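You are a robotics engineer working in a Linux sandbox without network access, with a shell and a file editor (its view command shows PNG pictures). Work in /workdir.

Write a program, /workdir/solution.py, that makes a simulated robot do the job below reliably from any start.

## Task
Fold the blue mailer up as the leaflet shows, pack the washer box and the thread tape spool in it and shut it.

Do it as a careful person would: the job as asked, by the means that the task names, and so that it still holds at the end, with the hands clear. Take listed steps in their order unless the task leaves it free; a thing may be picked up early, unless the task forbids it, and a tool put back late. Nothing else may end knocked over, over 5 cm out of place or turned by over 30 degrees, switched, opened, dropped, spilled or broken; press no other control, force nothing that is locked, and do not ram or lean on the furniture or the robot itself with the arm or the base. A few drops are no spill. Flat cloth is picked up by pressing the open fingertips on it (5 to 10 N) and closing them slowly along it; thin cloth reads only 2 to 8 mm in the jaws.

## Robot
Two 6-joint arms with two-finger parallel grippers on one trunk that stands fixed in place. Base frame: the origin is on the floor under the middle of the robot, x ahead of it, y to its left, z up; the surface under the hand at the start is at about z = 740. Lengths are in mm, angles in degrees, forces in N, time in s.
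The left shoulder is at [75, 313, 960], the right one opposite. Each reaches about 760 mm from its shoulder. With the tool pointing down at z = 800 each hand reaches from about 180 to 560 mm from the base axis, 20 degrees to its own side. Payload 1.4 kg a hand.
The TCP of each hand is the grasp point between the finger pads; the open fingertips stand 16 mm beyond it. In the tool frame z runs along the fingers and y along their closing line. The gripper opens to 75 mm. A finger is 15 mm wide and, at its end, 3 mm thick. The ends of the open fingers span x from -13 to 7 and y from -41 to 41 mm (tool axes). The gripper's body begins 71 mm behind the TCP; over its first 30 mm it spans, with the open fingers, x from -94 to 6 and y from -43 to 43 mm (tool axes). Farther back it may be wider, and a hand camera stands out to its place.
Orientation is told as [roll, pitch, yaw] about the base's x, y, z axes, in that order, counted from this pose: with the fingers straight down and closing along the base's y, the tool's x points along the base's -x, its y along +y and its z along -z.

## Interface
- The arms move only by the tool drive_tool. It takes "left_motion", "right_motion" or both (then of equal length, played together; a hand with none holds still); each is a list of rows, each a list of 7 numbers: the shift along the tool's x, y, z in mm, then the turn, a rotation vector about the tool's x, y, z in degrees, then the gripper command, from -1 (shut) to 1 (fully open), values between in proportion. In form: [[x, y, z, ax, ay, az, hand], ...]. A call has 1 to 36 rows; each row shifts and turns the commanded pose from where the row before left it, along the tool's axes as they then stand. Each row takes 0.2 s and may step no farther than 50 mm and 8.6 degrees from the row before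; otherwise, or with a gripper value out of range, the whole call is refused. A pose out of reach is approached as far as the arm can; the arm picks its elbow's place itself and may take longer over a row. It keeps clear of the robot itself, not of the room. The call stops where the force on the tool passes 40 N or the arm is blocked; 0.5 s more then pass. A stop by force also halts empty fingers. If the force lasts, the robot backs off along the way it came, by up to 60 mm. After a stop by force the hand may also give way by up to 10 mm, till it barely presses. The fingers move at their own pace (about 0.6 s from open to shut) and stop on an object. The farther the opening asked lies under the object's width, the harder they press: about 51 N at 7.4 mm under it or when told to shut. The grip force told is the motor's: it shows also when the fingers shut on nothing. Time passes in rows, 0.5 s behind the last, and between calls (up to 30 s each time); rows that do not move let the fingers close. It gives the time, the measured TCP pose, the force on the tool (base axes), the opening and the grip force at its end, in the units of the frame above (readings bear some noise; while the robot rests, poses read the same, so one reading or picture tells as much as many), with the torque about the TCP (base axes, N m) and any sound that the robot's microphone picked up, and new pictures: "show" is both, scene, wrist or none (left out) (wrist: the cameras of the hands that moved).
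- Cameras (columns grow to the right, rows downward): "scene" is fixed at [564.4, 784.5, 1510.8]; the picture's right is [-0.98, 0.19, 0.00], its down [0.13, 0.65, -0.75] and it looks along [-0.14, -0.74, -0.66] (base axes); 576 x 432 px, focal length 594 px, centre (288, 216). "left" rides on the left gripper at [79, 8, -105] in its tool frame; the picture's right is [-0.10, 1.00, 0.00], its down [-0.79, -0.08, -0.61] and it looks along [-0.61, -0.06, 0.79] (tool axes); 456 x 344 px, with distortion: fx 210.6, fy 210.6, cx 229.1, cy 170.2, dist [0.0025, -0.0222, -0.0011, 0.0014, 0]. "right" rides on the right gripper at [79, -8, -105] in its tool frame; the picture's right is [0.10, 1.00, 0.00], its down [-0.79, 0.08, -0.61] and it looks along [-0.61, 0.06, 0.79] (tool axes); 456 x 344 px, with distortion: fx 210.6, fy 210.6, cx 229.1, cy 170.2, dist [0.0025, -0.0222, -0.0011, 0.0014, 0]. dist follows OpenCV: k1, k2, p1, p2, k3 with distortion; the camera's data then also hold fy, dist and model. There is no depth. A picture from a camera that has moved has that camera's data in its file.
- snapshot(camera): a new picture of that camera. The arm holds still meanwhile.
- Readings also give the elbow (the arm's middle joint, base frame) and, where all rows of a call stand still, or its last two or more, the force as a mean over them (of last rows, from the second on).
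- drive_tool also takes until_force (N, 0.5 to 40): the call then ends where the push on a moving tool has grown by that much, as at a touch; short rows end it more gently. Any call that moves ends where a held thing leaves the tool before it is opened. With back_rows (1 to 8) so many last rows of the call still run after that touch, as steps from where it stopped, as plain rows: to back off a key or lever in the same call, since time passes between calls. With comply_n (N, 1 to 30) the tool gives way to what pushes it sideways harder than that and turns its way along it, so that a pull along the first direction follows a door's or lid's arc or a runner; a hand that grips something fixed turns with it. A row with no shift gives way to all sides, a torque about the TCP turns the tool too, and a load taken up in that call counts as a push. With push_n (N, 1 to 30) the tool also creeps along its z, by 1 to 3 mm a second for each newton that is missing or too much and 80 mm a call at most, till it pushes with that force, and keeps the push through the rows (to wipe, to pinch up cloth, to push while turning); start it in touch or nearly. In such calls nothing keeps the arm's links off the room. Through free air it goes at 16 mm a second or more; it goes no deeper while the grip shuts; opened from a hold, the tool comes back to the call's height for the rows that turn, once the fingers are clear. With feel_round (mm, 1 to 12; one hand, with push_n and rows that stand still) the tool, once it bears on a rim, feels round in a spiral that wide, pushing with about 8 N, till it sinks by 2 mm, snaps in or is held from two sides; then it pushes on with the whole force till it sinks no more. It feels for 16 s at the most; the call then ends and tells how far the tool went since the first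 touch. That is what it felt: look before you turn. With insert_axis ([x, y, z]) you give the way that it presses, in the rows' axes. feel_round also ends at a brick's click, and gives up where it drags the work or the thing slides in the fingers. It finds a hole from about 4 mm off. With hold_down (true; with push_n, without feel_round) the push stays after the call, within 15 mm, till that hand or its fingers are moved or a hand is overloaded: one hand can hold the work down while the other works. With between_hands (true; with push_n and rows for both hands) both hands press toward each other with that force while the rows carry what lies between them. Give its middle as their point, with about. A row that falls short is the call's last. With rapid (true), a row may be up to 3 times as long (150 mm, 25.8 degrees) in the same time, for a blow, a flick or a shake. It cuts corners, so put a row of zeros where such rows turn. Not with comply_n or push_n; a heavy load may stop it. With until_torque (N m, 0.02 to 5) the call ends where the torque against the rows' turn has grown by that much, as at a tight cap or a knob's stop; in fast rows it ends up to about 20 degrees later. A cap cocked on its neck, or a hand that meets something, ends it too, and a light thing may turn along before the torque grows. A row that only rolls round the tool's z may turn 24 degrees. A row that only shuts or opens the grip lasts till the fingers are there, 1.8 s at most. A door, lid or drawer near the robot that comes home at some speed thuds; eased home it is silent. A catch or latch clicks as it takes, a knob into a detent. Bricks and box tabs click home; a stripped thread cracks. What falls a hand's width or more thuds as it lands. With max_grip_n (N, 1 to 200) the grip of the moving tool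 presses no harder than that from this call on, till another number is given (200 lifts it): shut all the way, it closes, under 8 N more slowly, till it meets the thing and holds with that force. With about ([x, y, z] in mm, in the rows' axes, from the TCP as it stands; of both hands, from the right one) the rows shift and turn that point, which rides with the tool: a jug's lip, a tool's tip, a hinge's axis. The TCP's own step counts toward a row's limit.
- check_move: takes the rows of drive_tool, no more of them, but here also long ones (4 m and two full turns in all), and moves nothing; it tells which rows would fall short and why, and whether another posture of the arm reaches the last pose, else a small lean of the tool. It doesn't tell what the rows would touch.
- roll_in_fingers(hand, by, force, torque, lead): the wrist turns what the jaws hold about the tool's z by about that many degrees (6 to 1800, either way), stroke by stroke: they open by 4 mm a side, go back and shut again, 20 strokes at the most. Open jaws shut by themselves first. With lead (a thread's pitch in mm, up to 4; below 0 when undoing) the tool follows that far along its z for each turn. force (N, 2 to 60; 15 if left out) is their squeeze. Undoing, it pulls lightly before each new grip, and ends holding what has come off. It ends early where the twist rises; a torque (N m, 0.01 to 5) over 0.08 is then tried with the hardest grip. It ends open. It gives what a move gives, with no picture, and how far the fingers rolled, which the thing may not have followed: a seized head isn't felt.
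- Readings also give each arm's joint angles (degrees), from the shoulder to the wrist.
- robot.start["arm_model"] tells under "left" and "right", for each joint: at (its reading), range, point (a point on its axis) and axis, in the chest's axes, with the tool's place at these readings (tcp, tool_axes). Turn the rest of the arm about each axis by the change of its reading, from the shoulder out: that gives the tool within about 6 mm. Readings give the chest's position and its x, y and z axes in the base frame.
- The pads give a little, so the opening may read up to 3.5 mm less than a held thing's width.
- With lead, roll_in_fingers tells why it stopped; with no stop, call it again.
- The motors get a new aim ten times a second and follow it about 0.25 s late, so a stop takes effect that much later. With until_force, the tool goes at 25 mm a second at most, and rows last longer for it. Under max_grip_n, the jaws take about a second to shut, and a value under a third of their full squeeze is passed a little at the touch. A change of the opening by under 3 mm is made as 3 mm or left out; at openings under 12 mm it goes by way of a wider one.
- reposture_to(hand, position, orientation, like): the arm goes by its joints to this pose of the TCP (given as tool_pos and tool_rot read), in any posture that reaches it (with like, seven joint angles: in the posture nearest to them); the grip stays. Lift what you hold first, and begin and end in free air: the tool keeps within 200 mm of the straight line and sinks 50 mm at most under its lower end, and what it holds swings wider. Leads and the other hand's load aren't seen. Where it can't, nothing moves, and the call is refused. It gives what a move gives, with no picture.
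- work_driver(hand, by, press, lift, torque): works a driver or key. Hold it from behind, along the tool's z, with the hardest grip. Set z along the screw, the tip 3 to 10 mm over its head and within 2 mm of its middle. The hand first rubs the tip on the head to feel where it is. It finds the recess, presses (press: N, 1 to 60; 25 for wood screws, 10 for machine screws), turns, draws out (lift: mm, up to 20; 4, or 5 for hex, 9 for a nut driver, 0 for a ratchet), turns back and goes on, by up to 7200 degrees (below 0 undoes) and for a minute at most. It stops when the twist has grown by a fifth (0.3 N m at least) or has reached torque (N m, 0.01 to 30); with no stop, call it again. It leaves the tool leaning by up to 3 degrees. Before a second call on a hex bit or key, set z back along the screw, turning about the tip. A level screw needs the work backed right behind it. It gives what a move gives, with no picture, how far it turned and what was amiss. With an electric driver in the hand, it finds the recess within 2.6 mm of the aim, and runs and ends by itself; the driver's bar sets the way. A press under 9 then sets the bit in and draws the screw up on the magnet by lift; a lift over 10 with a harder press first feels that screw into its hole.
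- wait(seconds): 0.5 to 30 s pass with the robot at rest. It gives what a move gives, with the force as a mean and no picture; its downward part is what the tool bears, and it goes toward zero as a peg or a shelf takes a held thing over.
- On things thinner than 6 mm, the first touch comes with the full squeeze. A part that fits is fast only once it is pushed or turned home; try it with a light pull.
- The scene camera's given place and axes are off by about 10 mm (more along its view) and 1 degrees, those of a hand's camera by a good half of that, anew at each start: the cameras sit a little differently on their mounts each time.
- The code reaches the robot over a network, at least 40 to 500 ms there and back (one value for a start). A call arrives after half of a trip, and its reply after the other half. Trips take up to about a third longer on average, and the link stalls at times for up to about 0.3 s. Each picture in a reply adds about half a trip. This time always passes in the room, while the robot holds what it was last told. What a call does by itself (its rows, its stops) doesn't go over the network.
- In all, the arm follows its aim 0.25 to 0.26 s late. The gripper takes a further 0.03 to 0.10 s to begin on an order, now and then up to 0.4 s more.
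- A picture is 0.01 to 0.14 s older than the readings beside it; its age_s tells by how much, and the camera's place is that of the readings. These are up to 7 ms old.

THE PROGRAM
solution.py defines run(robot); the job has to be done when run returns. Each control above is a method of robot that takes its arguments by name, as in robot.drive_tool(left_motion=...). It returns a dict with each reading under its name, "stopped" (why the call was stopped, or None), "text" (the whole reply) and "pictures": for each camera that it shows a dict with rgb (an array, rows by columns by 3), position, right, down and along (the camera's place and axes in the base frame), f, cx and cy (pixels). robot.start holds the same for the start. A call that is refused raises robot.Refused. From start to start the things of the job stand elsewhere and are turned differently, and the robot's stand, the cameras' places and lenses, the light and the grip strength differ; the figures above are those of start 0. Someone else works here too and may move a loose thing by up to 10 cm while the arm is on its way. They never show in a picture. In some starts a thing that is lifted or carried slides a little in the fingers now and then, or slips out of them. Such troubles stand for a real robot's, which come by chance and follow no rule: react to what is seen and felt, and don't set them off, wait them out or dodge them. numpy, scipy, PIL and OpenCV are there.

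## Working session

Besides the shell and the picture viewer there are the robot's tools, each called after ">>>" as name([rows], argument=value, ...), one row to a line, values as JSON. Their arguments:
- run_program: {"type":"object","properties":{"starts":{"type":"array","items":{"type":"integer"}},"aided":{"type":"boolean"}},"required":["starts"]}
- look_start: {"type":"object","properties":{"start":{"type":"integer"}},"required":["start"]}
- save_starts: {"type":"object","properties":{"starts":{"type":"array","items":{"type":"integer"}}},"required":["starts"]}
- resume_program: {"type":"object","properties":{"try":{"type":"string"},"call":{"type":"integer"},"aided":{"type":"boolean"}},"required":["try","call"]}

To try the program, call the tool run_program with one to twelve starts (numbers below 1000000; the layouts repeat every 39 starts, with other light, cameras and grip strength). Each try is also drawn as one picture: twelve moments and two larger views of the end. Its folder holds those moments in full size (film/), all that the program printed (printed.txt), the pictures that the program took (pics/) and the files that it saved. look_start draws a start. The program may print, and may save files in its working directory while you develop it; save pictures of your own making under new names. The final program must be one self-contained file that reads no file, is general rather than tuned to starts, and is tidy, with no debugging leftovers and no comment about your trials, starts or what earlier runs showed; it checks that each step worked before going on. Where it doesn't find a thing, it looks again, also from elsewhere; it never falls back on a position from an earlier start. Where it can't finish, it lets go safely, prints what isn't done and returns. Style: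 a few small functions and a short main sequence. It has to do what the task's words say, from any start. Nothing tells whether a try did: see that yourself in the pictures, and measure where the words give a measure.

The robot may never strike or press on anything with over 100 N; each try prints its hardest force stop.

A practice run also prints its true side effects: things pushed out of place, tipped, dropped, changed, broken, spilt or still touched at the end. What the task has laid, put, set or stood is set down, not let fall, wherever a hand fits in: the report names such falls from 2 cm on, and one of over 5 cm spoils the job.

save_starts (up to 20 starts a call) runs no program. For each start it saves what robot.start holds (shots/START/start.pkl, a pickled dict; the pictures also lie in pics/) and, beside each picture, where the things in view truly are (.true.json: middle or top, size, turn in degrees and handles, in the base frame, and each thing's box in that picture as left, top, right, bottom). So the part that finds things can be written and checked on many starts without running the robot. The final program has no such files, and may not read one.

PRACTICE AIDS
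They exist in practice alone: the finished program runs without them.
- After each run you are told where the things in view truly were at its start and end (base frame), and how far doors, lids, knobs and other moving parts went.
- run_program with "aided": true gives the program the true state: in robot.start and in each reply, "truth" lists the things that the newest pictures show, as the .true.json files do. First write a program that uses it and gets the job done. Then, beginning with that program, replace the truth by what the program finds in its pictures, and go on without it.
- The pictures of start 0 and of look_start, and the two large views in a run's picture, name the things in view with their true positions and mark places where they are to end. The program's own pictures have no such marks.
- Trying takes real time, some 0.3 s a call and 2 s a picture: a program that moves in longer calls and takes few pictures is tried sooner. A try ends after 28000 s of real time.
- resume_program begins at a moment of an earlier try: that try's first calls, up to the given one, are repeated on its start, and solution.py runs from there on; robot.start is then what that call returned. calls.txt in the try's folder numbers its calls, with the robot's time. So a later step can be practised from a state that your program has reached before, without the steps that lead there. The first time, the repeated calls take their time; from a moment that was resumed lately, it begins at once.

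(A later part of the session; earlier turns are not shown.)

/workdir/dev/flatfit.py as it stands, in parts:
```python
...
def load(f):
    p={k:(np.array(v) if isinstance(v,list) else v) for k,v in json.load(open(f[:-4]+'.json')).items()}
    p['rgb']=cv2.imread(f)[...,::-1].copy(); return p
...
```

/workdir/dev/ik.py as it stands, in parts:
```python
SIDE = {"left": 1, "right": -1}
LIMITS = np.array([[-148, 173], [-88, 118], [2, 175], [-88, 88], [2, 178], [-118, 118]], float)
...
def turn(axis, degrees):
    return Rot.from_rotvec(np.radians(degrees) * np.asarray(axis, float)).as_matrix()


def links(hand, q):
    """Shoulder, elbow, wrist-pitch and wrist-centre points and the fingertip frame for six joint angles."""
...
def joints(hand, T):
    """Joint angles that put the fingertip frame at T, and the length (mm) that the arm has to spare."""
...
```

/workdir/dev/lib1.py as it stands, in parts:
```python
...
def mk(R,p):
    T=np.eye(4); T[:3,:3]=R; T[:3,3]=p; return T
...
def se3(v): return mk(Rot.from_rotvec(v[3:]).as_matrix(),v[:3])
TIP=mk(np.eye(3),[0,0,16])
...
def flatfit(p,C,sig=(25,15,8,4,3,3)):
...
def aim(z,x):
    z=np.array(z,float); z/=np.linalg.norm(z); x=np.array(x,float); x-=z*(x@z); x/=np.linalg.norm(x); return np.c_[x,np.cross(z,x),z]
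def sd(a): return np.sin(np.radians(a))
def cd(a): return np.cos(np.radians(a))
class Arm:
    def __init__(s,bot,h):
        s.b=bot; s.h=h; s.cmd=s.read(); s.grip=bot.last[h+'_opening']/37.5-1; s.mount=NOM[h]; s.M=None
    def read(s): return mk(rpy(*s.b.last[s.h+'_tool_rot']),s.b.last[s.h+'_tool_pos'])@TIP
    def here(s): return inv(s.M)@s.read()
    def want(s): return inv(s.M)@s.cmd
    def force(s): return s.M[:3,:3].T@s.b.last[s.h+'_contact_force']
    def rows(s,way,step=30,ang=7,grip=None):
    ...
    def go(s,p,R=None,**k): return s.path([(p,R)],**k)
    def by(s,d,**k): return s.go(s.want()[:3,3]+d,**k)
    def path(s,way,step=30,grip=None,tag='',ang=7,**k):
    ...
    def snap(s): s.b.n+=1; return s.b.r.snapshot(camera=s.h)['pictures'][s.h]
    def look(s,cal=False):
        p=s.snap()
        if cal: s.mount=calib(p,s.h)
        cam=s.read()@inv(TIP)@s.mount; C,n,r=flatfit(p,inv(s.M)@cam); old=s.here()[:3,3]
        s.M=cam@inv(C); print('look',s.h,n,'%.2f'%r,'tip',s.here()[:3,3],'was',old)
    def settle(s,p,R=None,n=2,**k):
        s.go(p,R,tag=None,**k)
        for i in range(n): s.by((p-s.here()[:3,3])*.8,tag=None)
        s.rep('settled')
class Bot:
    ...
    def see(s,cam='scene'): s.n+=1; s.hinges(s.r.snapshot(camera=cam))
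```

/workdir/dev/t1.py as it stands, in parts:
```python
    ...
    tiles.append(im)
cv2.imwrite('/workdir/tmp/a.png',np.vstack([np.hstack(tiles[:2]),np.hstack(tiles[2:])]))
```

>>> run_program(starts=[0], aided=true)

```text
start 0: the program ran to its end; ended at 17 s after 12 calls; force stops 0; side effects: returns is still touched; picture: runs/009_start0/film.png
truly, at the start (base frame, mm): blue mailer middle [364.0, 16.0, 741.0], turned -137.0 degrees; washer box middle [567.0, 229.0, 749.0], turned -178.0 degrees; blue mailer inside top [366.0, 13.0, 743.0], turned -137.0 degrees; thread tape spool middle [633.0, 96.0, 748.0], turned 35.0 degrees; blue mailer right outer wall middle [278.0, -65.0, 741.0], turned to -0.0 degrees (shut 90.0, open 0.0); blue mailer right wall top middle [254.0, -87.0, 741.0], turned to 0.0 degrees (shut 90.0, open 0.0); blue mailer right front ear middle [229.0, 1.0, 741.0], turned to -0.0 degrees (shut 90.0, open 0.0); blue mailer right inner wall middle [231.0, -109.0, 741.0], turned to 0.0 degrees (shut 90.0, open 0.0); blue mailer right back ear middle [340.0, -118.0, 741.0], turned to 0.0 degrees (shut 90.0, open 0.0); blue mailer front wall middle [307.0, 76.0, 741.0], turned to -0.0 degrees (shut 90.0, open 0.0); blue mailer back wall middle [421.0, -45.0, 741.0], turned to -0.0 degrees (shut 90.0, open 0.0); blue mailer right lid wing middle [405.0, -172.0, 741.0], turned to 0.0 degrees (shut 90.0, open 0.0); blue mailer lid middle [476.0, -104.0, 741.0], turned to -0.0 degrees (shut 90.0, open 0.0); blue mailer left front ear middle [387.0, 149.0, 741.0], turned to -0.0 degrees (shut 90.0, open 0.0); blue mailer left outer wall middle [449.0, 96.0, 741.0], turned to -0.0 degrees (shut 90.0, open 0.0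); blue mailer left back ear middle [499.0, 30.0, 741.0], turned to 0.0 degrees (shut 90.0, open 0.0)
truly, at the end (base frame, mm): blue mailer middle [365.0, 18.0, 741.0], turned -137.0 degrees; washer box middle [567.0, 229.0, 749.0], turned -178.0 degrees; blue mailer inside top [367.0, 15.0, 743.0], turned -137.0 degrees; thread tape spool middle [633.0, 96.0, 748.0], turned 35.0 degrees; blue mailer left front ear middle [388.0, 151.0, 742.0], turned to 0.0 degrees (shut 90.0, open 0.0); blue mailer front wall middle [308.0, 78.0, 742.0], turned to 0.8 degrees (shut 90.0, open 0.0); blue mailer back wall middle [421.0, -43.0, 741.0], turned to 0.0 degrees (shut 90.0, open 0.0); blue mailer right outer wall middle [279.0, -63.0, 742.0], turned to 0.0 degrees (shut 90.0, open 0.0); blue mailer right back ear middle [341.0, -116.0, 742.0], turned to 0.0 degrees (shut 90.0, open 0.0); blue mailer left outer wall middle [450.0, 98.0, 741.0], turned to 0.0 degrees (shut 90.0, open 0.0); blue mailer right front ear middle [230.0, 3.0, 742.0], turned to 0.0 degrees (shut 90.0, open 0.0); blue mailer right wall top middle [255.0, -85.0, 742.0], turned to -0.0 degrees (shut 90.0, open 0.0); blue mailer left wall top middle [474.0, 120.0, 742.0], turned to -0.0 degrees (shut 90.0, open 0.0); blue mailer left back ear middle [500.0, 32.0, 742.0], turned to 0.0 degrees (shut 90.0, open 0.0); blue mailer lid middle [477.0, -102.0, 742.0], turned to 0.0 degrees (shut 90.0, open 0.0); blue mailer left inner wall middle [497.0, 142.0, 742.0], turned to -0.0 degrees (shut 90.0, open 0.0)
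truly, parts that move: blue mailer right outer wall turns from 90 (shut) to 0 (open) degrees: -0 at the start, -0 to -0 on the way, 0 at the end; blue mailer right wall top turns from 90 (shut) to 0 (open) degrees: 0 at the start, 0 to 0 on the way, -0 at the end; blue mailer right front ear turns from 90 (shut) to 0 (open) degrees: -0 at the start, -0 to -0 on the way, 0 at the end; blue mailer right inner wall turns from 90 (shut) to 0 (open) degrees: 0 at the start, 0 to 0 on the way, -0 at the end; blue mailer right back ear turns from 90 (shut) to 0 (open) degrees: 0 at the start, 0 to 0 on the way, 0 at the end; blue mailer front wall turns from 90 (shut) to 0 (open) degrees: -0 at the start, -0 to 6.3 on the way, 0.8 at the end; blue mailer back wall turns from 90 (shut) to 0 (open) degrees: -0 at the start, -0 to -0 on the way, 0 at the end; blue mailer right lid wing turns from 90 (shut) to 0 (open) degrees: 0 at the start, 0 to 0 on the way, 0 at the end
#1  r p [ 17.8   1.4 106.4] e [-2.2  1.4  6.4] F [ 2.3 -0.3  3.1] o 75.0 
calib right [-0.7  3.3  5.   0.2  0.  -0.5] 112 0.14
look right 168 0.08 tip [ 18.9   1.3 109.3] was [ 17.8   1.4 106.4]
#3  r p [ 9.6 -3.7 16.7] e [-0.4  1.3  4.7] F [0.  0.3 3.1] o 0.0 
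#4  r p [ 7.2 -4.7  6.1] e [-2.8  0.3 24.1] F [ 5.9  1.9 13.9] o 0.0 
#5  l p [ -61.8 -179.6  193.5] e [-1.8  0.4  3.5] F [-1.6 -0.3  3.6] o 75.0 
#6  l p [ -60.1 -121.7   75.7] e [-0.1  3.3  5.7] F [1.  0.9 2.6] o 75.0 
calib left [-2.4 -1.8 12.   0.3 -0.1  0.3] 52 0.12
look left 205 0.18 tip [ -64.7 -125.7   65.3] was [ -60.1 -121.7   75.7]
#8  l p [ -59.9 -123.3  -19.8] e [ 0.1 -1.3  2.2] F [-0.9 -1.   3.4] o 0.0 
#9  l p [ -60.  -109.6  -21.7] e [ 0.  -6.6  0.3] F [-0.2 -4.2  3.4] o 0.0 
#10 top 0 l p [ -58.9 -110.1  -11.8] e [  1.1 -12.1  -9.3] F [-1.4  1.  -6.5] o 0.0 
       front=6 ([365.0, 18.0, 741.0], -137.0, 0)
#11 top 15 l p [ -58.4 -112.    -1.9] e [  1.6 -14.5 -11. ] F [-1.4  2.8 -6.4] o 0.0 
       front=6 ([365.0, 18.0, 741.0], -137.0, 0)
#12 top 30 l p [ -60.3 -102.5   14. ] e [-0.3 -8.4 -6. ] F [-1.1 -0.6 -3.5] o 0.0 
        ([365.0, 18.0, 741.0], -137.0, 0)
```

```bash
cd /workdir/dev
cat > e3.py <<'E'
def run(robot):
    b=Bot(robot); L,R=b.L,b.R
    Rh=aim([-.45,-.1,-1],[1,0,0])
    R.go([30,25,100],Rh); R.look(True); R.go([30,25,12],grip=-1); R.by([0,0,-30],step=6)
    a=12; Lv=aim([0,sd(a),-cd(a)],[-1,0,0]); off=37.5*np.array([0,cd(a),sd(a)])
    L.go([-50,-160,190],Lv); L.go([-50,-85,70]); L.look(True)
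    L.go(off+[-50,-116,14]); L.look(); L.settle(off+[-50,-116,6])
    L.by([0,0,-8],step=3); L.look(); print('finger',L.here()[:3,3]-L.here()[:3,1]*37.5*np.sign(L.here()[1,1]))
    L.by([0,0,0],grip=0); L.look()
    L.by([0,12,0],step=4); L.look()
    for i in range(3): L.by([0,0,5],step=2)
    L.by([0,1,5],step=2,show='both')
    L.by([0,0,10],step=2,show='both')
    L.by([0,5,10],step=2,show='both')
E
cat model.py lib1.py e3.py > ../solution.py
```

```text
(no output)
```

>>> run_program(starts=[18], aided=true)

```text
start 18: the program ran to its end; ended at 30 s after 24 calls; force stops 0; side effects: returns is still touched; picture: runs/010_start18/film.png
truly, at the start (base frame, mm): blue mailer middle [421.0, -96.0, 741.0], turned -135.0 degrees; washer box middle [581.0, 189.0, 749.0], turned 152.0 degrees; blue mailer inside top [424.0, -99.0, 743.0], turned -135.0 degrees; thread tape spool middle [665.0, 78.0, 748.0], turned 45.0 degrees; blue mailer right front ear middle [287.0, -115.0, 741.0], turned to -0.0 degrees (shut 90.0, open 0.0); blue mailer right outer wall middle [338.0, -179.0, 741.0], turned to -0.0 degrees (shut 90.0, open 0.0); blue mailer right wall top middle [315.0, -202.0, 741.0], turned to 0.0 degrees (shut 90.0, open 0.0); blue mailer front wall middle [363.0, -37.0, 741.0], turned to 0.0 degrees (shut 90.0, open 0.0); blue mailer right inner wall middle [293.0, -224.0, 741.0], turned to 0.0 degrees (shut 90.0, open 0.0); blue mailer right back ear middle [402.0, -230.0, 741.0], turned to 0.0 degrees (shut 90.0, open 0.0); blue mailer back wall middle [480.0, -155.0, 741.0], turned to -0.0 degrees (shut 90.0, open 0.0); blue mailer left front ear middle [440.0, 39.0, 741.0], turned to -0.0 degrees (shut 90.0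, open 0.0); blue mailer left outer wall middle [504.0, -13.0, 741.0], turned to -0.0 degrees (shut 90.0, open 0.0); blue mailer right lid wing middle [468.0, -282.0, 741.0], turned to 0.0 degrees (shut 90.0, open 0.0); blue mailer lid middle [537.0, -212.0, 741.0], turned to -0.0 degrees (shut 90.0, open 0.0); blue mailer left back ear middle [556.0, -77.0, 741.0], turned to 0.0 degrees (shut 90.0, open 0.0)
truly, at the end (base frame, mm): blue mailer middle [425.0, -96.0, 741.0], turned -137.0 degrees; washer box middle [581.0, 189.0, 749.0], turned 152.0 degrees; blue mailer inside top [428.0, -99.0, 743.0], turned -137.0 degrees; thread tape spool middle [665.0, 78.0, 748.0], turned 45.0 degrees; blue mailer front wall middle [369.0, -36.0, 742.0], turned to 1.3 degrees (shut 90.0, open 0.0); blue mailer back wall middle [483.0, -156.0, 741.0], turned to 0.0 degrees (shut 90.0, open 0.0); blue mailer left front ear middle [448.0, 38.0, 742.0], turned to 0.0 degrees (shut 90.0, open 0.0); blue mailer right outer wall middle [340.0, -177.0, 741.0], turned to 0.0 degrees (shut 90.0, open 0.0); blue mailer right back ear middle [403.0, -230.0, 742.0], turned to 0.0 degrees (shut 90.0, open 0.0); blue mailer left outer wall middle [511.0, -15.0, 742.0], turned to 0.0 degrees (shut 90.0, open 0.0); blue mailer right front ear middle [290.0, -111.0, 742.0], turned to 0.0 degrees (shut 90.0, open 0.0); blue mailer left wall top middle [534.0, 7.0, 742.0], turned to -0.0 degrees (shut 90.0, open 0.0); blue mailer lid middle [538.0, -215.0, 742.0], turned to -0.0 degrees (shut 90.0, open 0.0); blue mailer right lid wing middle [468.0, -283.0, 742.0], turned to 0.0 degrees (shut 90.0, open 0.0); blue mailer left back ear middle [560.0, -81.0, 742.0], turned to 0.0 degrees (shut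 90.0, open 0.0); blue mailer left inner wall middle [557.0, 29.0, 742.0], turned to -0.0 degrees (shut 90.0, open 0.0)
truly, parts that move: blue mailer right front ear turns from 90 (shut) to 0 (open) degrees: -0 at the start, -0 to -0 on the way, 0 at the end; blue mailer right outer wall turns from 90 (shut) to 0 (open) degrees: -0 at the start, -0 to -0 on the way, 0 at the end; blue mailer right wall top turns from 90 (shut) to 0 (open) degrees: 0 at the start, 0 to 0 on the way, 0 at the end; blue mailer front wall turns from 90 (shut) to 0 (open) degrees: 0 at the start, 0 to 2.1 on the way, 1.3 at the end; blue mailer right inner wall turns from 90 (shut) to 0 (open) degrees: 0 at the start, 0 to 0 on the way, 0 at the end; blue mailer right back ear turns from 90 (shut) to 0 (open) degrees: 0 at the start, 0 to 0 on the way, 0 at the end; blue mailer back wall turns from 90 (shut) to 0 (open) degrees: -0 at the start, -0 to -0 on the way, 0 at the end; blue mailer left front ear turns from 90 (shut) to 0 (open) degrees: -0 at the start, -0 to -0 on the way, 0 at the end
#1  r p [ 27.4  25.4 105.8] e [-2.6  0.4  5.8] F [ 0.8 -2.3  2.9] o 75.0 
calib right [-1.7 -7.   5.8  0.   0.2  0.2] 114 0.13
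look right 198 0.09 tip [ 25.8  23.1 111.5] was [ 27.4  25.4 105.8]
#3  r p [27.  25.8 16.9] e [-3.   0.8  4.9] F [-0.1 -1.1  3. ] o 0.0 
#4  r p [26.9 25.   6.7] e [-3.1  0.  24.7] F [ 7.7 -3.2 16.7] o 0.0 
#5  l p [ -51.1 -165.6  189.9] e [-1.1 -5.6 -0.1] F [-1.3 -8.2 -2.4] o 75.0 
#6  l p [-47.8 -89.6  71.4] e [ 2.2 -4.6  1.4] F [ 0.4 -8.3  0.3] o 75.0 
calib left [ 0.3 -0.3 -1.8 -0.1  0.1 -0.1] 95 0.11
look left 166 0.13 tip [-48.3 -94.8  69.7] was [-47.8 -89.6  71.4]
#8  l p [-48.2 -83.9  25.3] e [ 1.8 -4.5  3.5] F [ 0.7 -5.1  1.4] o 75.0 
look left 102 0.09 tip [-48.1 -84.8  25.5] was [-48.2 -83.9  25.3]
#12 settled l p [-50.3 -78.4  14.5] e [ 0.9 -2.8  3.1] F [ 0.8 -5.3  0.1] o 75.0 
#13  l p [-49.9 -77.    8.9] e [ 1.3 -1.5  5.5] F [ 0.9 -2.8  3.1] o 75.0 
look left 101 0.08 tip [-49.8 -77.    8.2] was [-49.9 -77.    8.9]
finger [ -46.9 -113.6    0.4]
#15  l p [-50.5 -90.2   3.5] e [  0.5 -14.7   0.7] F [-0.1 -3.3  2.8] o 37.0 
look left 65 0.08 tip [-47.9 -94.    4.5] was [-50.5 -90.2   3.5]
#17  l p [-47.8 -93.2   3.4] e [  0.9 -25.9  -0.3] F [  0.9 -10.2   4.3] o 37.2 
look left 59 0.09 tip [-47.8 -93.6   3.5] was [-47.8 -93.2   3.4]
#19  l p [-48.  -93.5   3.8] e [  0.7 -25.8  -5. ] F [ 1.  -8.9  1.7] o 37.2 
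#20  l p [-47.9 -93.4   4. ] e [  0.8 -25.7  -9.8] F [ 0.3 -8.1 -1.3] o 37.2 
#21  l p [-48.1 -92.9   5.3] e [  0.6 -25.2 -13.5] F [ 0.2 -5.5 -1.2] o 37.2 
#22  l p [-48.6 -93.2   6.9] e [  0.1 -26.5 -16.9] F [ 0.6 -3.7 -2.6] o 37.0 
       front=2 ([425.0, -96.0, 741.0], -137.0, 0)
#23  l p [-49.1 -76.6  23.3] e [ -0.4  -9.9 -10.5] F [ 0.8  0.3 -2.3] o 37.0 
        ([425.0, -96.0, 741.0], -137.0, 0)
#24  l p [-49.6 -67.7  34.1] e [-0.8 -6.  -9.7] F [-0.1 -0.7 -2.7] o 37.0 
        ([425.0, -96.0, 741.0], -137.0, 0)
```

```bash
cd /workdir/dev; 
cat > e3.py <<'E'
def run(robot):
    b=Bot(robot); L,R=b.L,b.R
    Rh=aim([-.6,-.3,-1],[1,0,0])
    R.go([20,0,100],Rh); R.look(True); R.go([20,-15,12],grip=-1); R.by([0,0,-36],step=6)
    a=38; Lv=aim([0.1,sd(a),-cd(a)],[-1,0,0]); off=25*Lv[:,1]*np.sign(Lv[1,1])
    L.go([-60,-170,190],aim([0,.3,-1],[-1,0,0])); L.go(off+[-60,-125,70],Lv); L.look(True)
    L.go(off+[-60,-120,-22],grip=1/3); L.go(off+[-60,-97,-22],step=10)
    if L.here()[2,3]-off[2]>-10: return
    def arc(th,r=32): return off+np.array([-60,-54-r*cd(th)-2*sd(th),1.5+r*sd(th)-2*cd(th)])
    cur=-20
    for top,back in ((0,0),(15,15),(30,30),(45,-15),(70,0),(90,20),(110,30),(130,40),(150,60)):
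        L.path([(arc(t),None) for t in np.linspace(cur,top,int((top-cur)/8)+2)],show='scene',tag='top %d'%top)
        if back<top:
            L.path([(arc(t,40),None) for t in np.linspace(top,back,int((top-back)/8)+2)],show='scene',tag='back')
        cur=back
        if top==30 and b.ang['front']<5: return
    robot.wait(seconds=20); b.see()
E
cat model.py lib1.py e3.py > ../solution.py
```

```text
(no output)
```

>>> run_program(starts=[0], aided=true)

```text
start 0: the program ran to its end; ended at 74 s after 26 calls; force stops 0; side effects: returns is still touched; picture: runs/011_start0/film.png
truly, at the start (base frame, mm): blue mailer middle [364.0, 16.0, 741.0], turned -137.0 degrees; washer box middle [567.0, 229.0, 749.0], turned -178.0 degrees; blue mailer inside top [366.0, 13.0, 743.0], turned -137.0 degrees; thread tape spool middle [633.0, 96.0, 748.0], turned 35.0 degrees; blue mailer right outer wall middle [278.0, -65.0, 741.0], turned to -0.0 degrees (shut 90.0, open 0.0); blue mailer right wall top middle [254.0, -87.0, 741.0], turned to 0.0 degrees (shut 90.0, open 0.0); blue mailer right front ear middle [229.0, 1.0, 741.0], turned to -0.0 degrees (shut 90.0, open 0.0); blue mailer right inner wall middle [231.0, -109.0, 741.0], turned to 0.0 degrees (shut 90.0, open 0.0); blue mailer right back ear middle [340.0, -118.0, 741.0], turned to 0.0 degrees (shut 90.0, open 0.0); blue mailer front wall middle [307.0, 76.0, 741.0], turned to -0.0 degrees (shut 90.0, open 0.0); blue mailer back wall middle [421.0, -45.0, 741.0], turned to -0.0 degrees (shut 90.0, open 0.0); blue mailer right lid wing middle [405.0, -172.0, 741.0], turned to 0.0 degrees (shut 90.0, open 0.0); blue mailer lid middle [476.0, -104.0, 741.0], turned to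 -0.0 degrees (shut 90.0, open 0.0); blue mailer left front ear middle [387.0, 149.0, 741.0], turned to -0.0 degrees (shut 90.0, open 0.0); blue mailer left outer wall middle [449.0, 96.0, 741.0], turned to -0.0 degrees (shut 90.0, open 0.0); blue mailer left back ear middle [499.0, 30.0, 741.0], turned to 0.0 degrees (shut 90.0, open 0.0)
truly, at the end (base frame, mm): blue mailer middle [374.0, 32.0, 741.0], turned -138.0 degrees; washer box middle [567.0, 229.0, 749.0], turned -178.0 degrees; blue mailer inside top [377.0, 29.0, 743.0], turned -138.0 degrees; thread tape spool middle [633.0, 96.0, 748.0], turned 35.0 degrees; blue mailer left front ear middle [400.0, 165.0, 742.0], turned to 0.1 degrees (shut 90.0, open 0.0); blue mailer front wall middle [318.0, 93.0, 741.0], turned to 0.0 degrees (shut 90.0, open 0.0); blue mailer right outer wall middle [287.0, -47.0, 742.0], turned to 0.1 degrees (shut 90.0, open 0.0); blue mailer back wall middle [430.0, -30.0, 741.0], turned to 0.0 degrees (shut 90.0, open 0.0); blue mailer left outer wall middle [461.0, 110.0, 741.0], turned to 0.0 degrees (shut 90.0, open 0.0); blue mailer right front ear middle [239.0, 19.0, 742.0], turned to 0.1 degrees (shut 90.0, open 0.0); blue mailer right back ear middle [348.0, -102.0, 742.0], turned to 0.0 degrees (shut 90.0, open 0.0); blue mailer right wall top middle [263.0, -69.0, 742.0], turned to -0.0 degrees (shut 90.0, open 0.0); blue mailer left wall top middle [485.0, 132.0, 742.0], turned to -0.0 degrees (shut 90.0, open 0.0); blue mailer left inner wall middle [509.0, 154.0, 742.0], turned to -0.0 degrees (shut 90.0, open 0.0); blue mailer right inner wall middle [239.0, -90.0, 742.0], turned to -0.0 degrees (shut 90.0, open 0.0); blue mailer left back ear middle [509.0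, 44.0, 742.0], turned to 0.0 degrees (shut 90.0, open 0.0)
truly, parts that move: blue mailer right outer wall turns from 90 (shut) to 0 (open) degrees: -0 at the start, -0 to 0.1 on the way, 0.1 at the end; blue mailer right wall top turns from 90 (shut) to 0 (open) degrees: 0 at the start, 0 to 0 on the way, -0 at the end; blue mailer right front ear turns from 90 (shut) to 0 (open) degrees: -0 at the start, -0 to 0.1 on the way, 0.1 at the end; blue mailer right inner wall turns from 90 (shut) to 0 (open) degrees: 0 at the start, 0 to 0 on the way, -0 at the end; blue mailer right back ear turns from 90 (shut) to 0 (open) degrees: 0 at the start, 0 to 0 on the way, 0 at the end; blue mailer front wall turns from 90 (shut) to 0 (open) degrees: -0 at the start, -0.2 to 7.9 on the way, 0 at the end; blue mailer back wall turns from 90 (shut) to 0 (open) degrees: -0 at the start, -0 to -0 on the way, 0 at the end; blue mailer right lid wing turns from 90 (shut) to 0 (open) degrees: 0 at the start, 0 to 0 on the way, 0 at the end
-0.4 107.8] was [ 19.   -0.5 104.7]
#3  r p [ 19.3 -14.8  16.4] e [-0.7  0.2  4.4] F [-0.4  1.3  3.8] o 0.0 
#4  r p [  2.1 -17.6   6.8] e [-17.9  -2.6  30.8] F [ 6.5  2.  15.1] o 0.0 
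#5  l p [ -61.7 -169.8  193.3] e [-1.7  0.2  3.3] F [-0.8  2.9  4. ] o 75.0 
#6  l p [ -59.8 -101.1   91.3] e [0.2 4.2 5.9] F [1.5 0.7 2.4] o 75.0 
calib left [-1.2 -1.9  7.3  0.1 -0.   0.4] 52 0.12
look left 199 0.12 tip [ -46.3 -100.6   76.5] was [ -59.8 -101.1   91.3]
#8  l p [ -58.1 -103.4   -5.7] e [ 1.9 -3.1  0.9] F [ 1.4 -2.1  3.6] o 50.0 
#9  l p [-59.3 -83.9  -7.3] e [ 0.7 -6.6 -0.7] F [-0.6 -4.3  2.4] o 50.0 
#10 top 0 l p [-58.2 -83.4   1. ] e [  1.8 -17.1 -13.9] F [-2.1  0.2 -5.9] o 50.2 
       front=7 ([372.0, 30.0, 741.0], -137.0, 0)
#11 top 15 l p [-57.2 -86.4   7.8] e [  2.8 -20.7 -15.5] F [-0.8 -0.2 -5.6] o 50.0 
       front=7 ([372.0, 30.0, 741.0], -137.0, 0)
#12 top 30 l p [-56.6 -88.   11.9] e [  3.4 -25.  -19.3] F [-1.3 -2.2 -5.6] o 50.2 
       front=8 ([373.0, 30.0, 741.0], -137.0, 0)
#13 top 45 l p [-60.6 -71.5  28.2] e [ -0.6 -13.2  -9.9] F [-1.5 -0.5 -3.5] o 50.0 
        ([373.0, 30.0, 741.0], -138.0, 0)
#14 back l p [-59.9 -70.3  12. ] e [0.1 2.2 7.4] F [ 1.7 -2.6 11. ] o 50.0 
        ([373.0, 30.0, 741.0], -138.0, 0)
#15 top 70 l p [-57.8 -51.4  42.6] e [ 2.2 -4.3 -3.7] F [-2.2 -0.8 -2.7] o 50.0 
        ([373.0, 30.0, 741.0], -138.0, 0)
#16 back l p [-59.7 -71.9  17.8] e [0.3 2.4 2.9] F [-0.3  1.1  3.2] o 50.0 
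        ([373.0, 31.0, 741.0], -138.0, 0)
#17 top 90 l p [-60.1 -36.2  51.3] e [-0.1  0.1  2.4] F [-0.8 -2.5  0.4] o 50.0 
        ([374.0, 31.0, 741.0], -138.0, 0)
#18 back l p [-60.  -70.5  31.6] e [-0.   2.1  2.9] F [1.6 1.3 3.5] o 50.0 
        ([374.0, 31.0, 741.0], -138.0, 0)
#19 top 110 l p [-59.9 -27.7  49.7] e [ 0.1 -2.5  2.1] F [ 0.6 -5.6  1.6] o 50.0 
        ([374.0, 31.0, 741.0], -138.0, 0)
#20 back l p [-59.9 -68.   39.3] e [0.1 2.  4.2] F [1.2 1.4 2.2] o 50.0 
        ([374.0, 31.0, 741.0], -138.0, 0)
#21 top 130 l p [-59.5 -19.1  44.5] e [ 0.5 -3.8  1.8] F [-0.9 -4.2  2.1] o 50.0 
        ([374.0, 31.0, 741.0], -138.0, 0)
#22 back l p [-59.2 -65.7  42.9] e [0.8 0.5 1.8] F [-0.2  1.1  1.3] o 50.0 
        ([374.0, 31.0, 741.0], -138.0, 0)
#23 top 150 l p [-58.3 -12.4  35.1] e [ 1.7 -4.8  0.5] F [-0.4 -3.6  1.7] o 50.0 
        ([374.0, 31.0, 741.0], -138.0, 0)
#24 back l p [-57.6 -57.5  47.5] e [ 2.4 -1.5 -3.1] F [-0.5  4.9 -1.6] o 50.0 
        ([374.0, 31.0, 741.0], -138.0, 0)
        ([374.0, 32.0, 741.0], -138.0, 0)
```

```bash
cd /workdir/dev; 
cat > e4.py <<'E'
def run(robot):
    b=Bot(robot); L,R=b.L,b.R; rng=np.random.default_rng(1); log=[]
    for A,other in ((L,R),(R,L)):
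        home=A.want().copy()
        if A is L: R.go([250,100,200],aim([0,0,-1],[1,0,0]),tag=None)
        base=[0,-1,0] if A is L else [1,0,0]
        A.go([-20,-20,200],aim([0,0,-1],base),tag=None); A.go([-20,-20,100],tag=None); A.look(True)
        for i in range(36):
            for k in range(100):
                p=rng.uniform([-90,-90,45],[70,70,130]); Rr=aim([*rng.uniform(-.5,.5,2),-1],turn([0,0,1],rng.uniform(-80,80))@base)
                if i%3: p=A.want()[:3,3]+rng.uniform(-20,20,3)*[1,1,.5]; Rr=A.want()[:3,:3]
                q,sp=joints(A.h,A.M@mk(Rr,p))
                if sp>8 and p[2]>40 and (q>LIMITS[:,0]+8).all() and (q<LIMITS[:,1]-8).all(): break
            q0=np.delete(b.last[A.h+'_joint angles'],2)
            A.go(p,Rr,tag=None,step=25 if i%3==0 else 8)
            e=dict(h=A.h,q0=q0,cmd=A.cmd.copy(),read=A.read(),last={k:v for k,v in b.last.items() if k not in('truth','pictures')})
            if i%3!=1:
                pic=A.snap(); cam=A.read()@inv(TIP)@A.mount; C,n,r=flatfit(pic,inv(A.M)@cam); e.update(C=C,n=n,r=r,mount=A.mount)
            log.append(e)
        if A is L: L.go([-20,-20,200],tag=None); L.go([-300,-200,250],aim([0,0,-1],[0,-1,0]),tag=None)
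    pickle.dump(log,open('log.pkl','wb'))
E
cat model.py lib1.py ik.py e4.py > ../solution.py
```

```text
(no output)
```

>>> run_program(starts=[1,10], aided=true)

```text
start 1: the program ran to its end; ended at 140 s after 129 calls; force stops 0; side effects: none; picture: runs/012_start1/film.png
truly, at the start (base frame, mm): blue mailer middle [354.0, -14.0, 741.0], turned -127.0 degrees; washer box middle [596.0, 192.0, 749.0], turned 37.0 degrees; blue mailer inside top [357.0, -17.0, 743.0], turned -127.0 degrees; thread tape spool middle [620.0, 75.0, 748.0], turned 23.0 degrees; blue mailer right outer wall middle [283.0, -108.0, 741.0], turned to -0.0 degrees (shut 90.0, open 0.0); blue mailer right back ear middle [354.0, -150.0, 741.0], turned to 0.0 degrees (shut 90.0, open 0.0); blue mailer right wall top middle [264.0, -134.0, 741.0], turned to 0.0 degrees (shut 90.0, open 0.0); blue mailer back wall middle [421.0, -64.0, 741.0], turned to -0.0 degrees (shut 90.0, open 0.0); blue mailer right front ear middle [224.0, -51.0, 741.0], turned to -0.0 degrees (shut 90.0, open 0.0); blue mailer right inner wall middle [245.0, -159.0, 741.0], turned to 0.0 degrees (shut 90.0, open 0.0); blue mailer front wall middle [288.0, 36.0, 741.0], turned to -0.0 degrees (shut 90.0, open 0.0); blue mailer right lid wing middle [427.0, -192.0, 741.0], turned to 0.0 degrees (shut 90.0, open 0.0); blue mailer lid middle [485.0, -113.0, 741.0], turned to -0.0 degrees (shut 90.0, open 0.0); blue mailer left outer wall middle [425.0, 80.0, 741.0], turned to -0.0 degrees (shut 90.0, open 0.0); blue mailer left back ear middle [485.0, 23.0, 741.0], turned to 0.0 degrees (shut 90.0, open 0.0); blue mailer left front ear middle [355.0, 122.0, 741.0], turned to -0.0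 degrees (shut 90.0, open 0.0)
truly, at the end (base frame, mm): blue mailer middle [354.0, -14.0, 741.0], turned -127.0 degrees; washer box middle [596.0, 192.0, 749.0], turned 37.0 degrees; blue mailer inside top [357.0, -17.0, 743.0], turned -127.0 degrees; thread tape spool middle [620.0, 75.0, 748.0], turned 23.0 degrees; blue mailer left outer wall middle [425.0, 80.0, 741.0], turned to -0.0 degrees (shut 90.0, open 0.0); blue mailer left front ear middle [355.0, 122.0, 741.0], turned to -0.0 degrees (shut 90.0, open 0.0); blue mailer left wall top middle [445.0, 105.0, 741.0], turned to 0.0 degrees (shut 90.0, open 0.0); blue mailer front wall middle [288.0, 36.0, 741.0], turned to -0.0 degrees (shut 90.0, open 0.0); blue mailer left inner wall middle [464.0, 131.0, 741.0], turned to 0.0 degrees (shut 90.0, open 0.0); blue mailer left back ear middle [485.0, 23.0, 741.0], turned to 0.0 degrees (shut 90.0, open 0.0); blue mailer right back ear middle [354.0, -150.0, 741.0], turned to 0.0 degrees (shut 90.0, open 0.0); blue mailer back wall middle [421.0, -64.0, 741.0], turned to -0.0 degrees (shut 90.0, open 0.0); blue mailer right outer wall middle [283.0, -108.0, 741.0], turned to -0.0 degrees (shut 90.0, open 0.0); blue mailer right wall top middle [264.0, -134.0, 741.0], turned to 0.0 degrees (shut 90.0, open 0.0); blue mailer right lid wing middle [427.0, -192.0, 741.0], turned to 0.0 degrees (shut 90.0, open 0.0); blue mailer right inner wall middle [245.0, -159.0, 741.0], turned to 0.0 degrees (shut 90.0, open 0.0)
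truly, parts that move: blue mailer right outer wall turns from 90 (shut) to 0 (open) degrees: -0 at the start, -0 to -0 on the way, -0 at the end; blue mailer right back ear turns from 90 (shut) to 0 (open) degrees: 0 at the start, 0 to 0 on the way, 0 at the end; blue mailer right wall top turns from 90 (shut) to 0 (open) degrees: 0 at the start, 0 to 0 on the way, 0 at the end; blue mailer back wall turns from 90 (shut) to 0 (open) degrees: -0 at the start, -0 to -0 on the way, -0 at the end; blue mailer right front ear turns from 90 (shut) to 0 (open) degrees: -0 at the start, -0 to -0 on the way, -0 at the end; blue mailer right inner wall turns from 90 (shut) to 0 (open) degrees: 0 at the start, 0 to 0 on the way, 0 at the end; blue mailer front wall turns from 90 (shut) to 0 (open) degrees: -0 at the start, -0 to -0 on the way, -0 at the end; blue mailer right lid wing turns from 90 (shut) to 0 (open) degrees: 0 at the start, 0 to 0 on the way, 0 at the end
calib left [ 0.7  2.6  5.  -0.2  0.1 -0.1] 117 0.09
look left 241 0.17 tip [-22.8 -22.9 104.3] was [-19.  -17.1 108.3]
calib right [ -1.2   0.2 -13.9  -0.4   0.2   0.3] 106 0.10
look right 215 0.16 tip [ -3.3  -1.  153.2] was [ -7.4  -6.7 154.8]

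start 10: the program crashed; ended at 1 s after 1 calls; force stops 0; side effects: none; picture: runs/012_start10/film.png
truly, at the start (base frame, mm): blue mailer middle [355.0, -5.0, 741.0], turned -106.0 degrees; washer box middle [520.0, 244.0, 749.0], turned 136.0 degrees; blue mailer inside top [359.0, -6.0, 743.0], turned -106.0 degrees; thread tape spool middle [595.0, 122.0, 748.0], turned 8.0 degrees; blue mailer right front ear middle [246.0, -86.0, 741.0], turned to -0.0 degrees (shut 90.0, open 0.0); blue mailer front wall middle [276.0, 19.0, 741.0], turned to 0.0 degrees (shut 90.0, open 0.0); blue mailer right outer wall middle [322.0, -118.0, 741.0], turned to -0.0 degrees (shut 90.0, open 0.0); blue mailer right wall top middle [313.0, -149.0, 741.0], turned to 0.0 degrees (shut 90.0, open 0.0); blue mailer right inner wall middle [304.0, -179.0, 741.0], turned to 0.0 degrees (shut 90.0, open 0.0); blue mailer right back ear middle [403.0, -132.0, 741.0], turned to 0.0 degrees (shut 90.0, open 0.0); blue mailer back wall middle [435.0, -28.0, 741.0], turned to -0.0 degrees (shut 90.0, open 0.0); blue mailer left front ear middle [307.0, 122.0, 741.0], turned to -0.0 degrees (shut 90.0, open 0.0); blue mailer left outer wall middle [388.0, 108.0, 741.0], turned to -0.0 degrees (shut 90.0, open 0.0); blue mailer left wall top middle [397.0, 139.0, 741.0], turned to 0.0 degrees (shut 90.0, open 0.0); blue mailer left back ear middle [464.0, 76.0, 741.0], turned to 0.0 degrees (shut 90.0, open 0.0); blue mailer right lid wing middle [485.0, -146.0, 741.0], turned to 0.0 degrees (shut 90.0, open 0.0)
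truly, at the end (base frame, mm): blue mailer middle [355.0, -5.0, 741.0], turned -106.0 degrees; washer box middle [520.0, 244.0, 749.0], turned 136.0 degrees; blue mailer inside top [359.0, -6.0, 743.0], turned -106.0 degrees; thread tape spool middle [595.0, 122.0, 748.0], turned 8.0 degrees; blue mailer right front ear middle [246.0, -86.0, 741.0], turned to -0.0 degrees (shut 90.0, open 0.0); blue mailer front wall middle [276.0, 19.0, 741.0], turned to 0.0 degrees (shut 90.0, open 0.0); blue mailer right outer wall middle [322.0, -118.0, 741.0], turned to -0.0 degrees (shut 90.0, open 0.0); blue mailer right wall top middle [313.0, -149.0, 741.0], turned to 0.0 degrees (shut 90.0, open 0.0); blue mailer right inner wall middle [304.0, -179.0, 741.0], turned to 0.0 degrees (shut 90.0, open 0.0); blue mailer right back ear middle [403.0, -132.0, 741.0], turned to 0.0 degrees (shut 90.0, open 0.0); blue mailer back wall middle [435.0, -28.0, 741.0], turned to -0.0 degrees (shut 90.0, open 0.0); blue mailer left front ear middle [307.0, 122.0, 741.0], turned to -0.0 degrees (shut 90.0, open 0.0); blue mailer left outer wall middle [388.0, 108.0, 741.0], turned to -0.0 degrees (shut 90.0, open 0.0); blue mailer left wall top middle [397.0, 139.0, 741.0], turned to 0.0 degrees (shut 90.0, open 0.0); blue mailer left back ear middle [464.0, 76.0, 741.0], turned to 0.0 degrees (shut 90.0, open 0.0); blue mailer right lid wing middle [485.0, -146.0, 741.0], turned to 0.0 degrees (shut 90.0, open 0.0)
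truly, parts that move: blue mailer right front ear turns from 90 (shut) to 0 (open) degrees: -0 at the start, -0 to -0 on the way, -0 at the end; blue mailer front wall turns from 90 (shut) to 0 (open) degrees: 0 at the start, 0 to 0 on the way, 0 at the end; blue mailer right outer wall turns from 90 (shut) to 0 (open) degrees: -0 at the start, -0 to -0 on the way, -0 at the end; blue mailer right wall top turns from 90 (shut) to 0 (open) degrees: 0 at the start, 0 to 0 on the way, 0 at the end; blue mailer right inner wall turns from 90 (shut) to 0 (open) degrees: 0 at the start, 0 to 0 on the way, 0 at the end; blue mailer right back ear turns from 90 (shut) to 0 (open) degrees: 0 at the start, 0 to 0 on the way, 0 at the end; blue mailer back wall turns from 90 (shut) to 0 (open) degrees: -0 at the start, -0 to -0 on the way, -0 at the end; blue mailer left front ear turns from 90 (shut) to 0 (open) degrees: -0 at the start, -0 to -0 on the way, -0 at the end
Traceback (most recent call last):
  File "solution.py", line 212, in run
    if A is L: R.go([250,100,200],aim([0,0,-1],[1,0,0]),tag=None)
               ~~~~^^^^^^^^^^^^^^^^^^^^^^^^^^^^^^^^^^^^^^^^^^^^^^
  File "solution.py", line 135, in go
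    def go(s,p,R=None,**k): return s.path([(p,R)],**k)
                                   ~~~~~~^^^^^^^^^^^^^
  File "solution.py", line 142, in path
    s.b.last=s.b.r.drive_tool(**{s.h+'_motion':rows[i:i+36]},**kk); s.b.n+=1
             ~~~~~~~~~~~~~~~~^^^^^^^^^^^^^^^^^^^^^^^^^^^^^^^^^^^^^
Refused: 1.0026666666666664 is not a number from -1 to 1
```

```bash
cd /workdir/dev; sed -i "s/s.grip=bot.last\[h+'_opening'\]\/37.5-1/s.grip=min(1,bot.last[h+'_opening']\/37.5-1)/" lib1.py
cat > t2.py <<'E'
exec(open('model.py').read());exec(open('lib1.py').read());exec(open('ik.py').read())
import matplotlib; matplotlib.use('Agg'); import matplotlib.pyplot as plt
log=pickle.load(open('../runs/012_start1/log.pkl','rb'))
def jac(h,q):
    T=links(h,q)[1]; J=[]
    for j in range(6):
        T2=links(h,q+np.eye(6)[j]*1e-3)[1]; J.append(np.r_[T2[:3,3]-T[:3,3],Rot.from_matrix(T2[:3,:3]@T[:3,:3].T).as_rotvec()]/np.radians(1e-3))
    return np.array(J).T
fig,ax=plt.subplots(3,6,figsize=(16,7.5))
M=se3([354,-14,740,0,0,np.radians(-127)])
for h in SIDE:
    E=[e for e in log if e['h']==h]
    q=np.array([np.delete(e['last'][h+'_joint angles'],2) for e in E]); qc=np.array([joints(h,e['cmd'])[0] for e in E]); q0=np.array([e['q0'] for e in E])
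    tau=[]
    for e,qq in zip(E,q):
        J=jac(h,qq); F=np.array(e['last'][h+'_contact_force']); Tq=np.array(e['last'][h+'_ft_torque'])+np.cross(-e['read'][:3,2]*.016,F)
        tau.append(J[:3].T@F/1000+J[3:].T@Tq)
    tau=np.array(tau); ok=abs(q-qc).max(1)<4; print(h,ok.sum())
    for j in range(6):
        ax[0,j].plot(np.clip((qc-q0)[ok,j],-8,8),(q-qc)[ok,j],'.'); ax[1,j].plot((q-qc)[ok,j],tau[ok,j],'.')
        print(j+1,'kp %.0f'%(np.polyfit(np.radians(q-qc)[ok,j],tau[ok,j],1)[0]),end='; ')
    I=[i for i,e in enumerate(E) if 'C' in e and e['n']>100 and ok[i]]
    tr=np.array([joints(h,M@E[i]['C']@inv(E[i]['mount'])@TIP)[0] for i in I])
    for j in range(6): ax[2,j].plot(np.clip((qc-q0)[I,j],-8,8),(tr-q[I])[:,j],'.')
    d=np.array([(M@E[i]['C']@inv(E[i]['mount'])@TIP)[:3,3]-E[i]['read'][:3,3] for i in I]); print('\ntip err mean',d.mean(0),'sd',d.std(0))
plt.tight_layout(); plt.savefig('/workdir/tmp/a.png',dpi=85)
E
python3 t2.py
```

```text
Traceback (most recent call last):
  File "/workdir/dev/t2.py", line 2, in <module>
    import matplotlib; matplotlib.use('Agg'); import matplotlib.pyplot as plt
    ^^^^^^^^^^^^^^^^^
ModuleNotFoundError: No module named 'matplotlib'
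```

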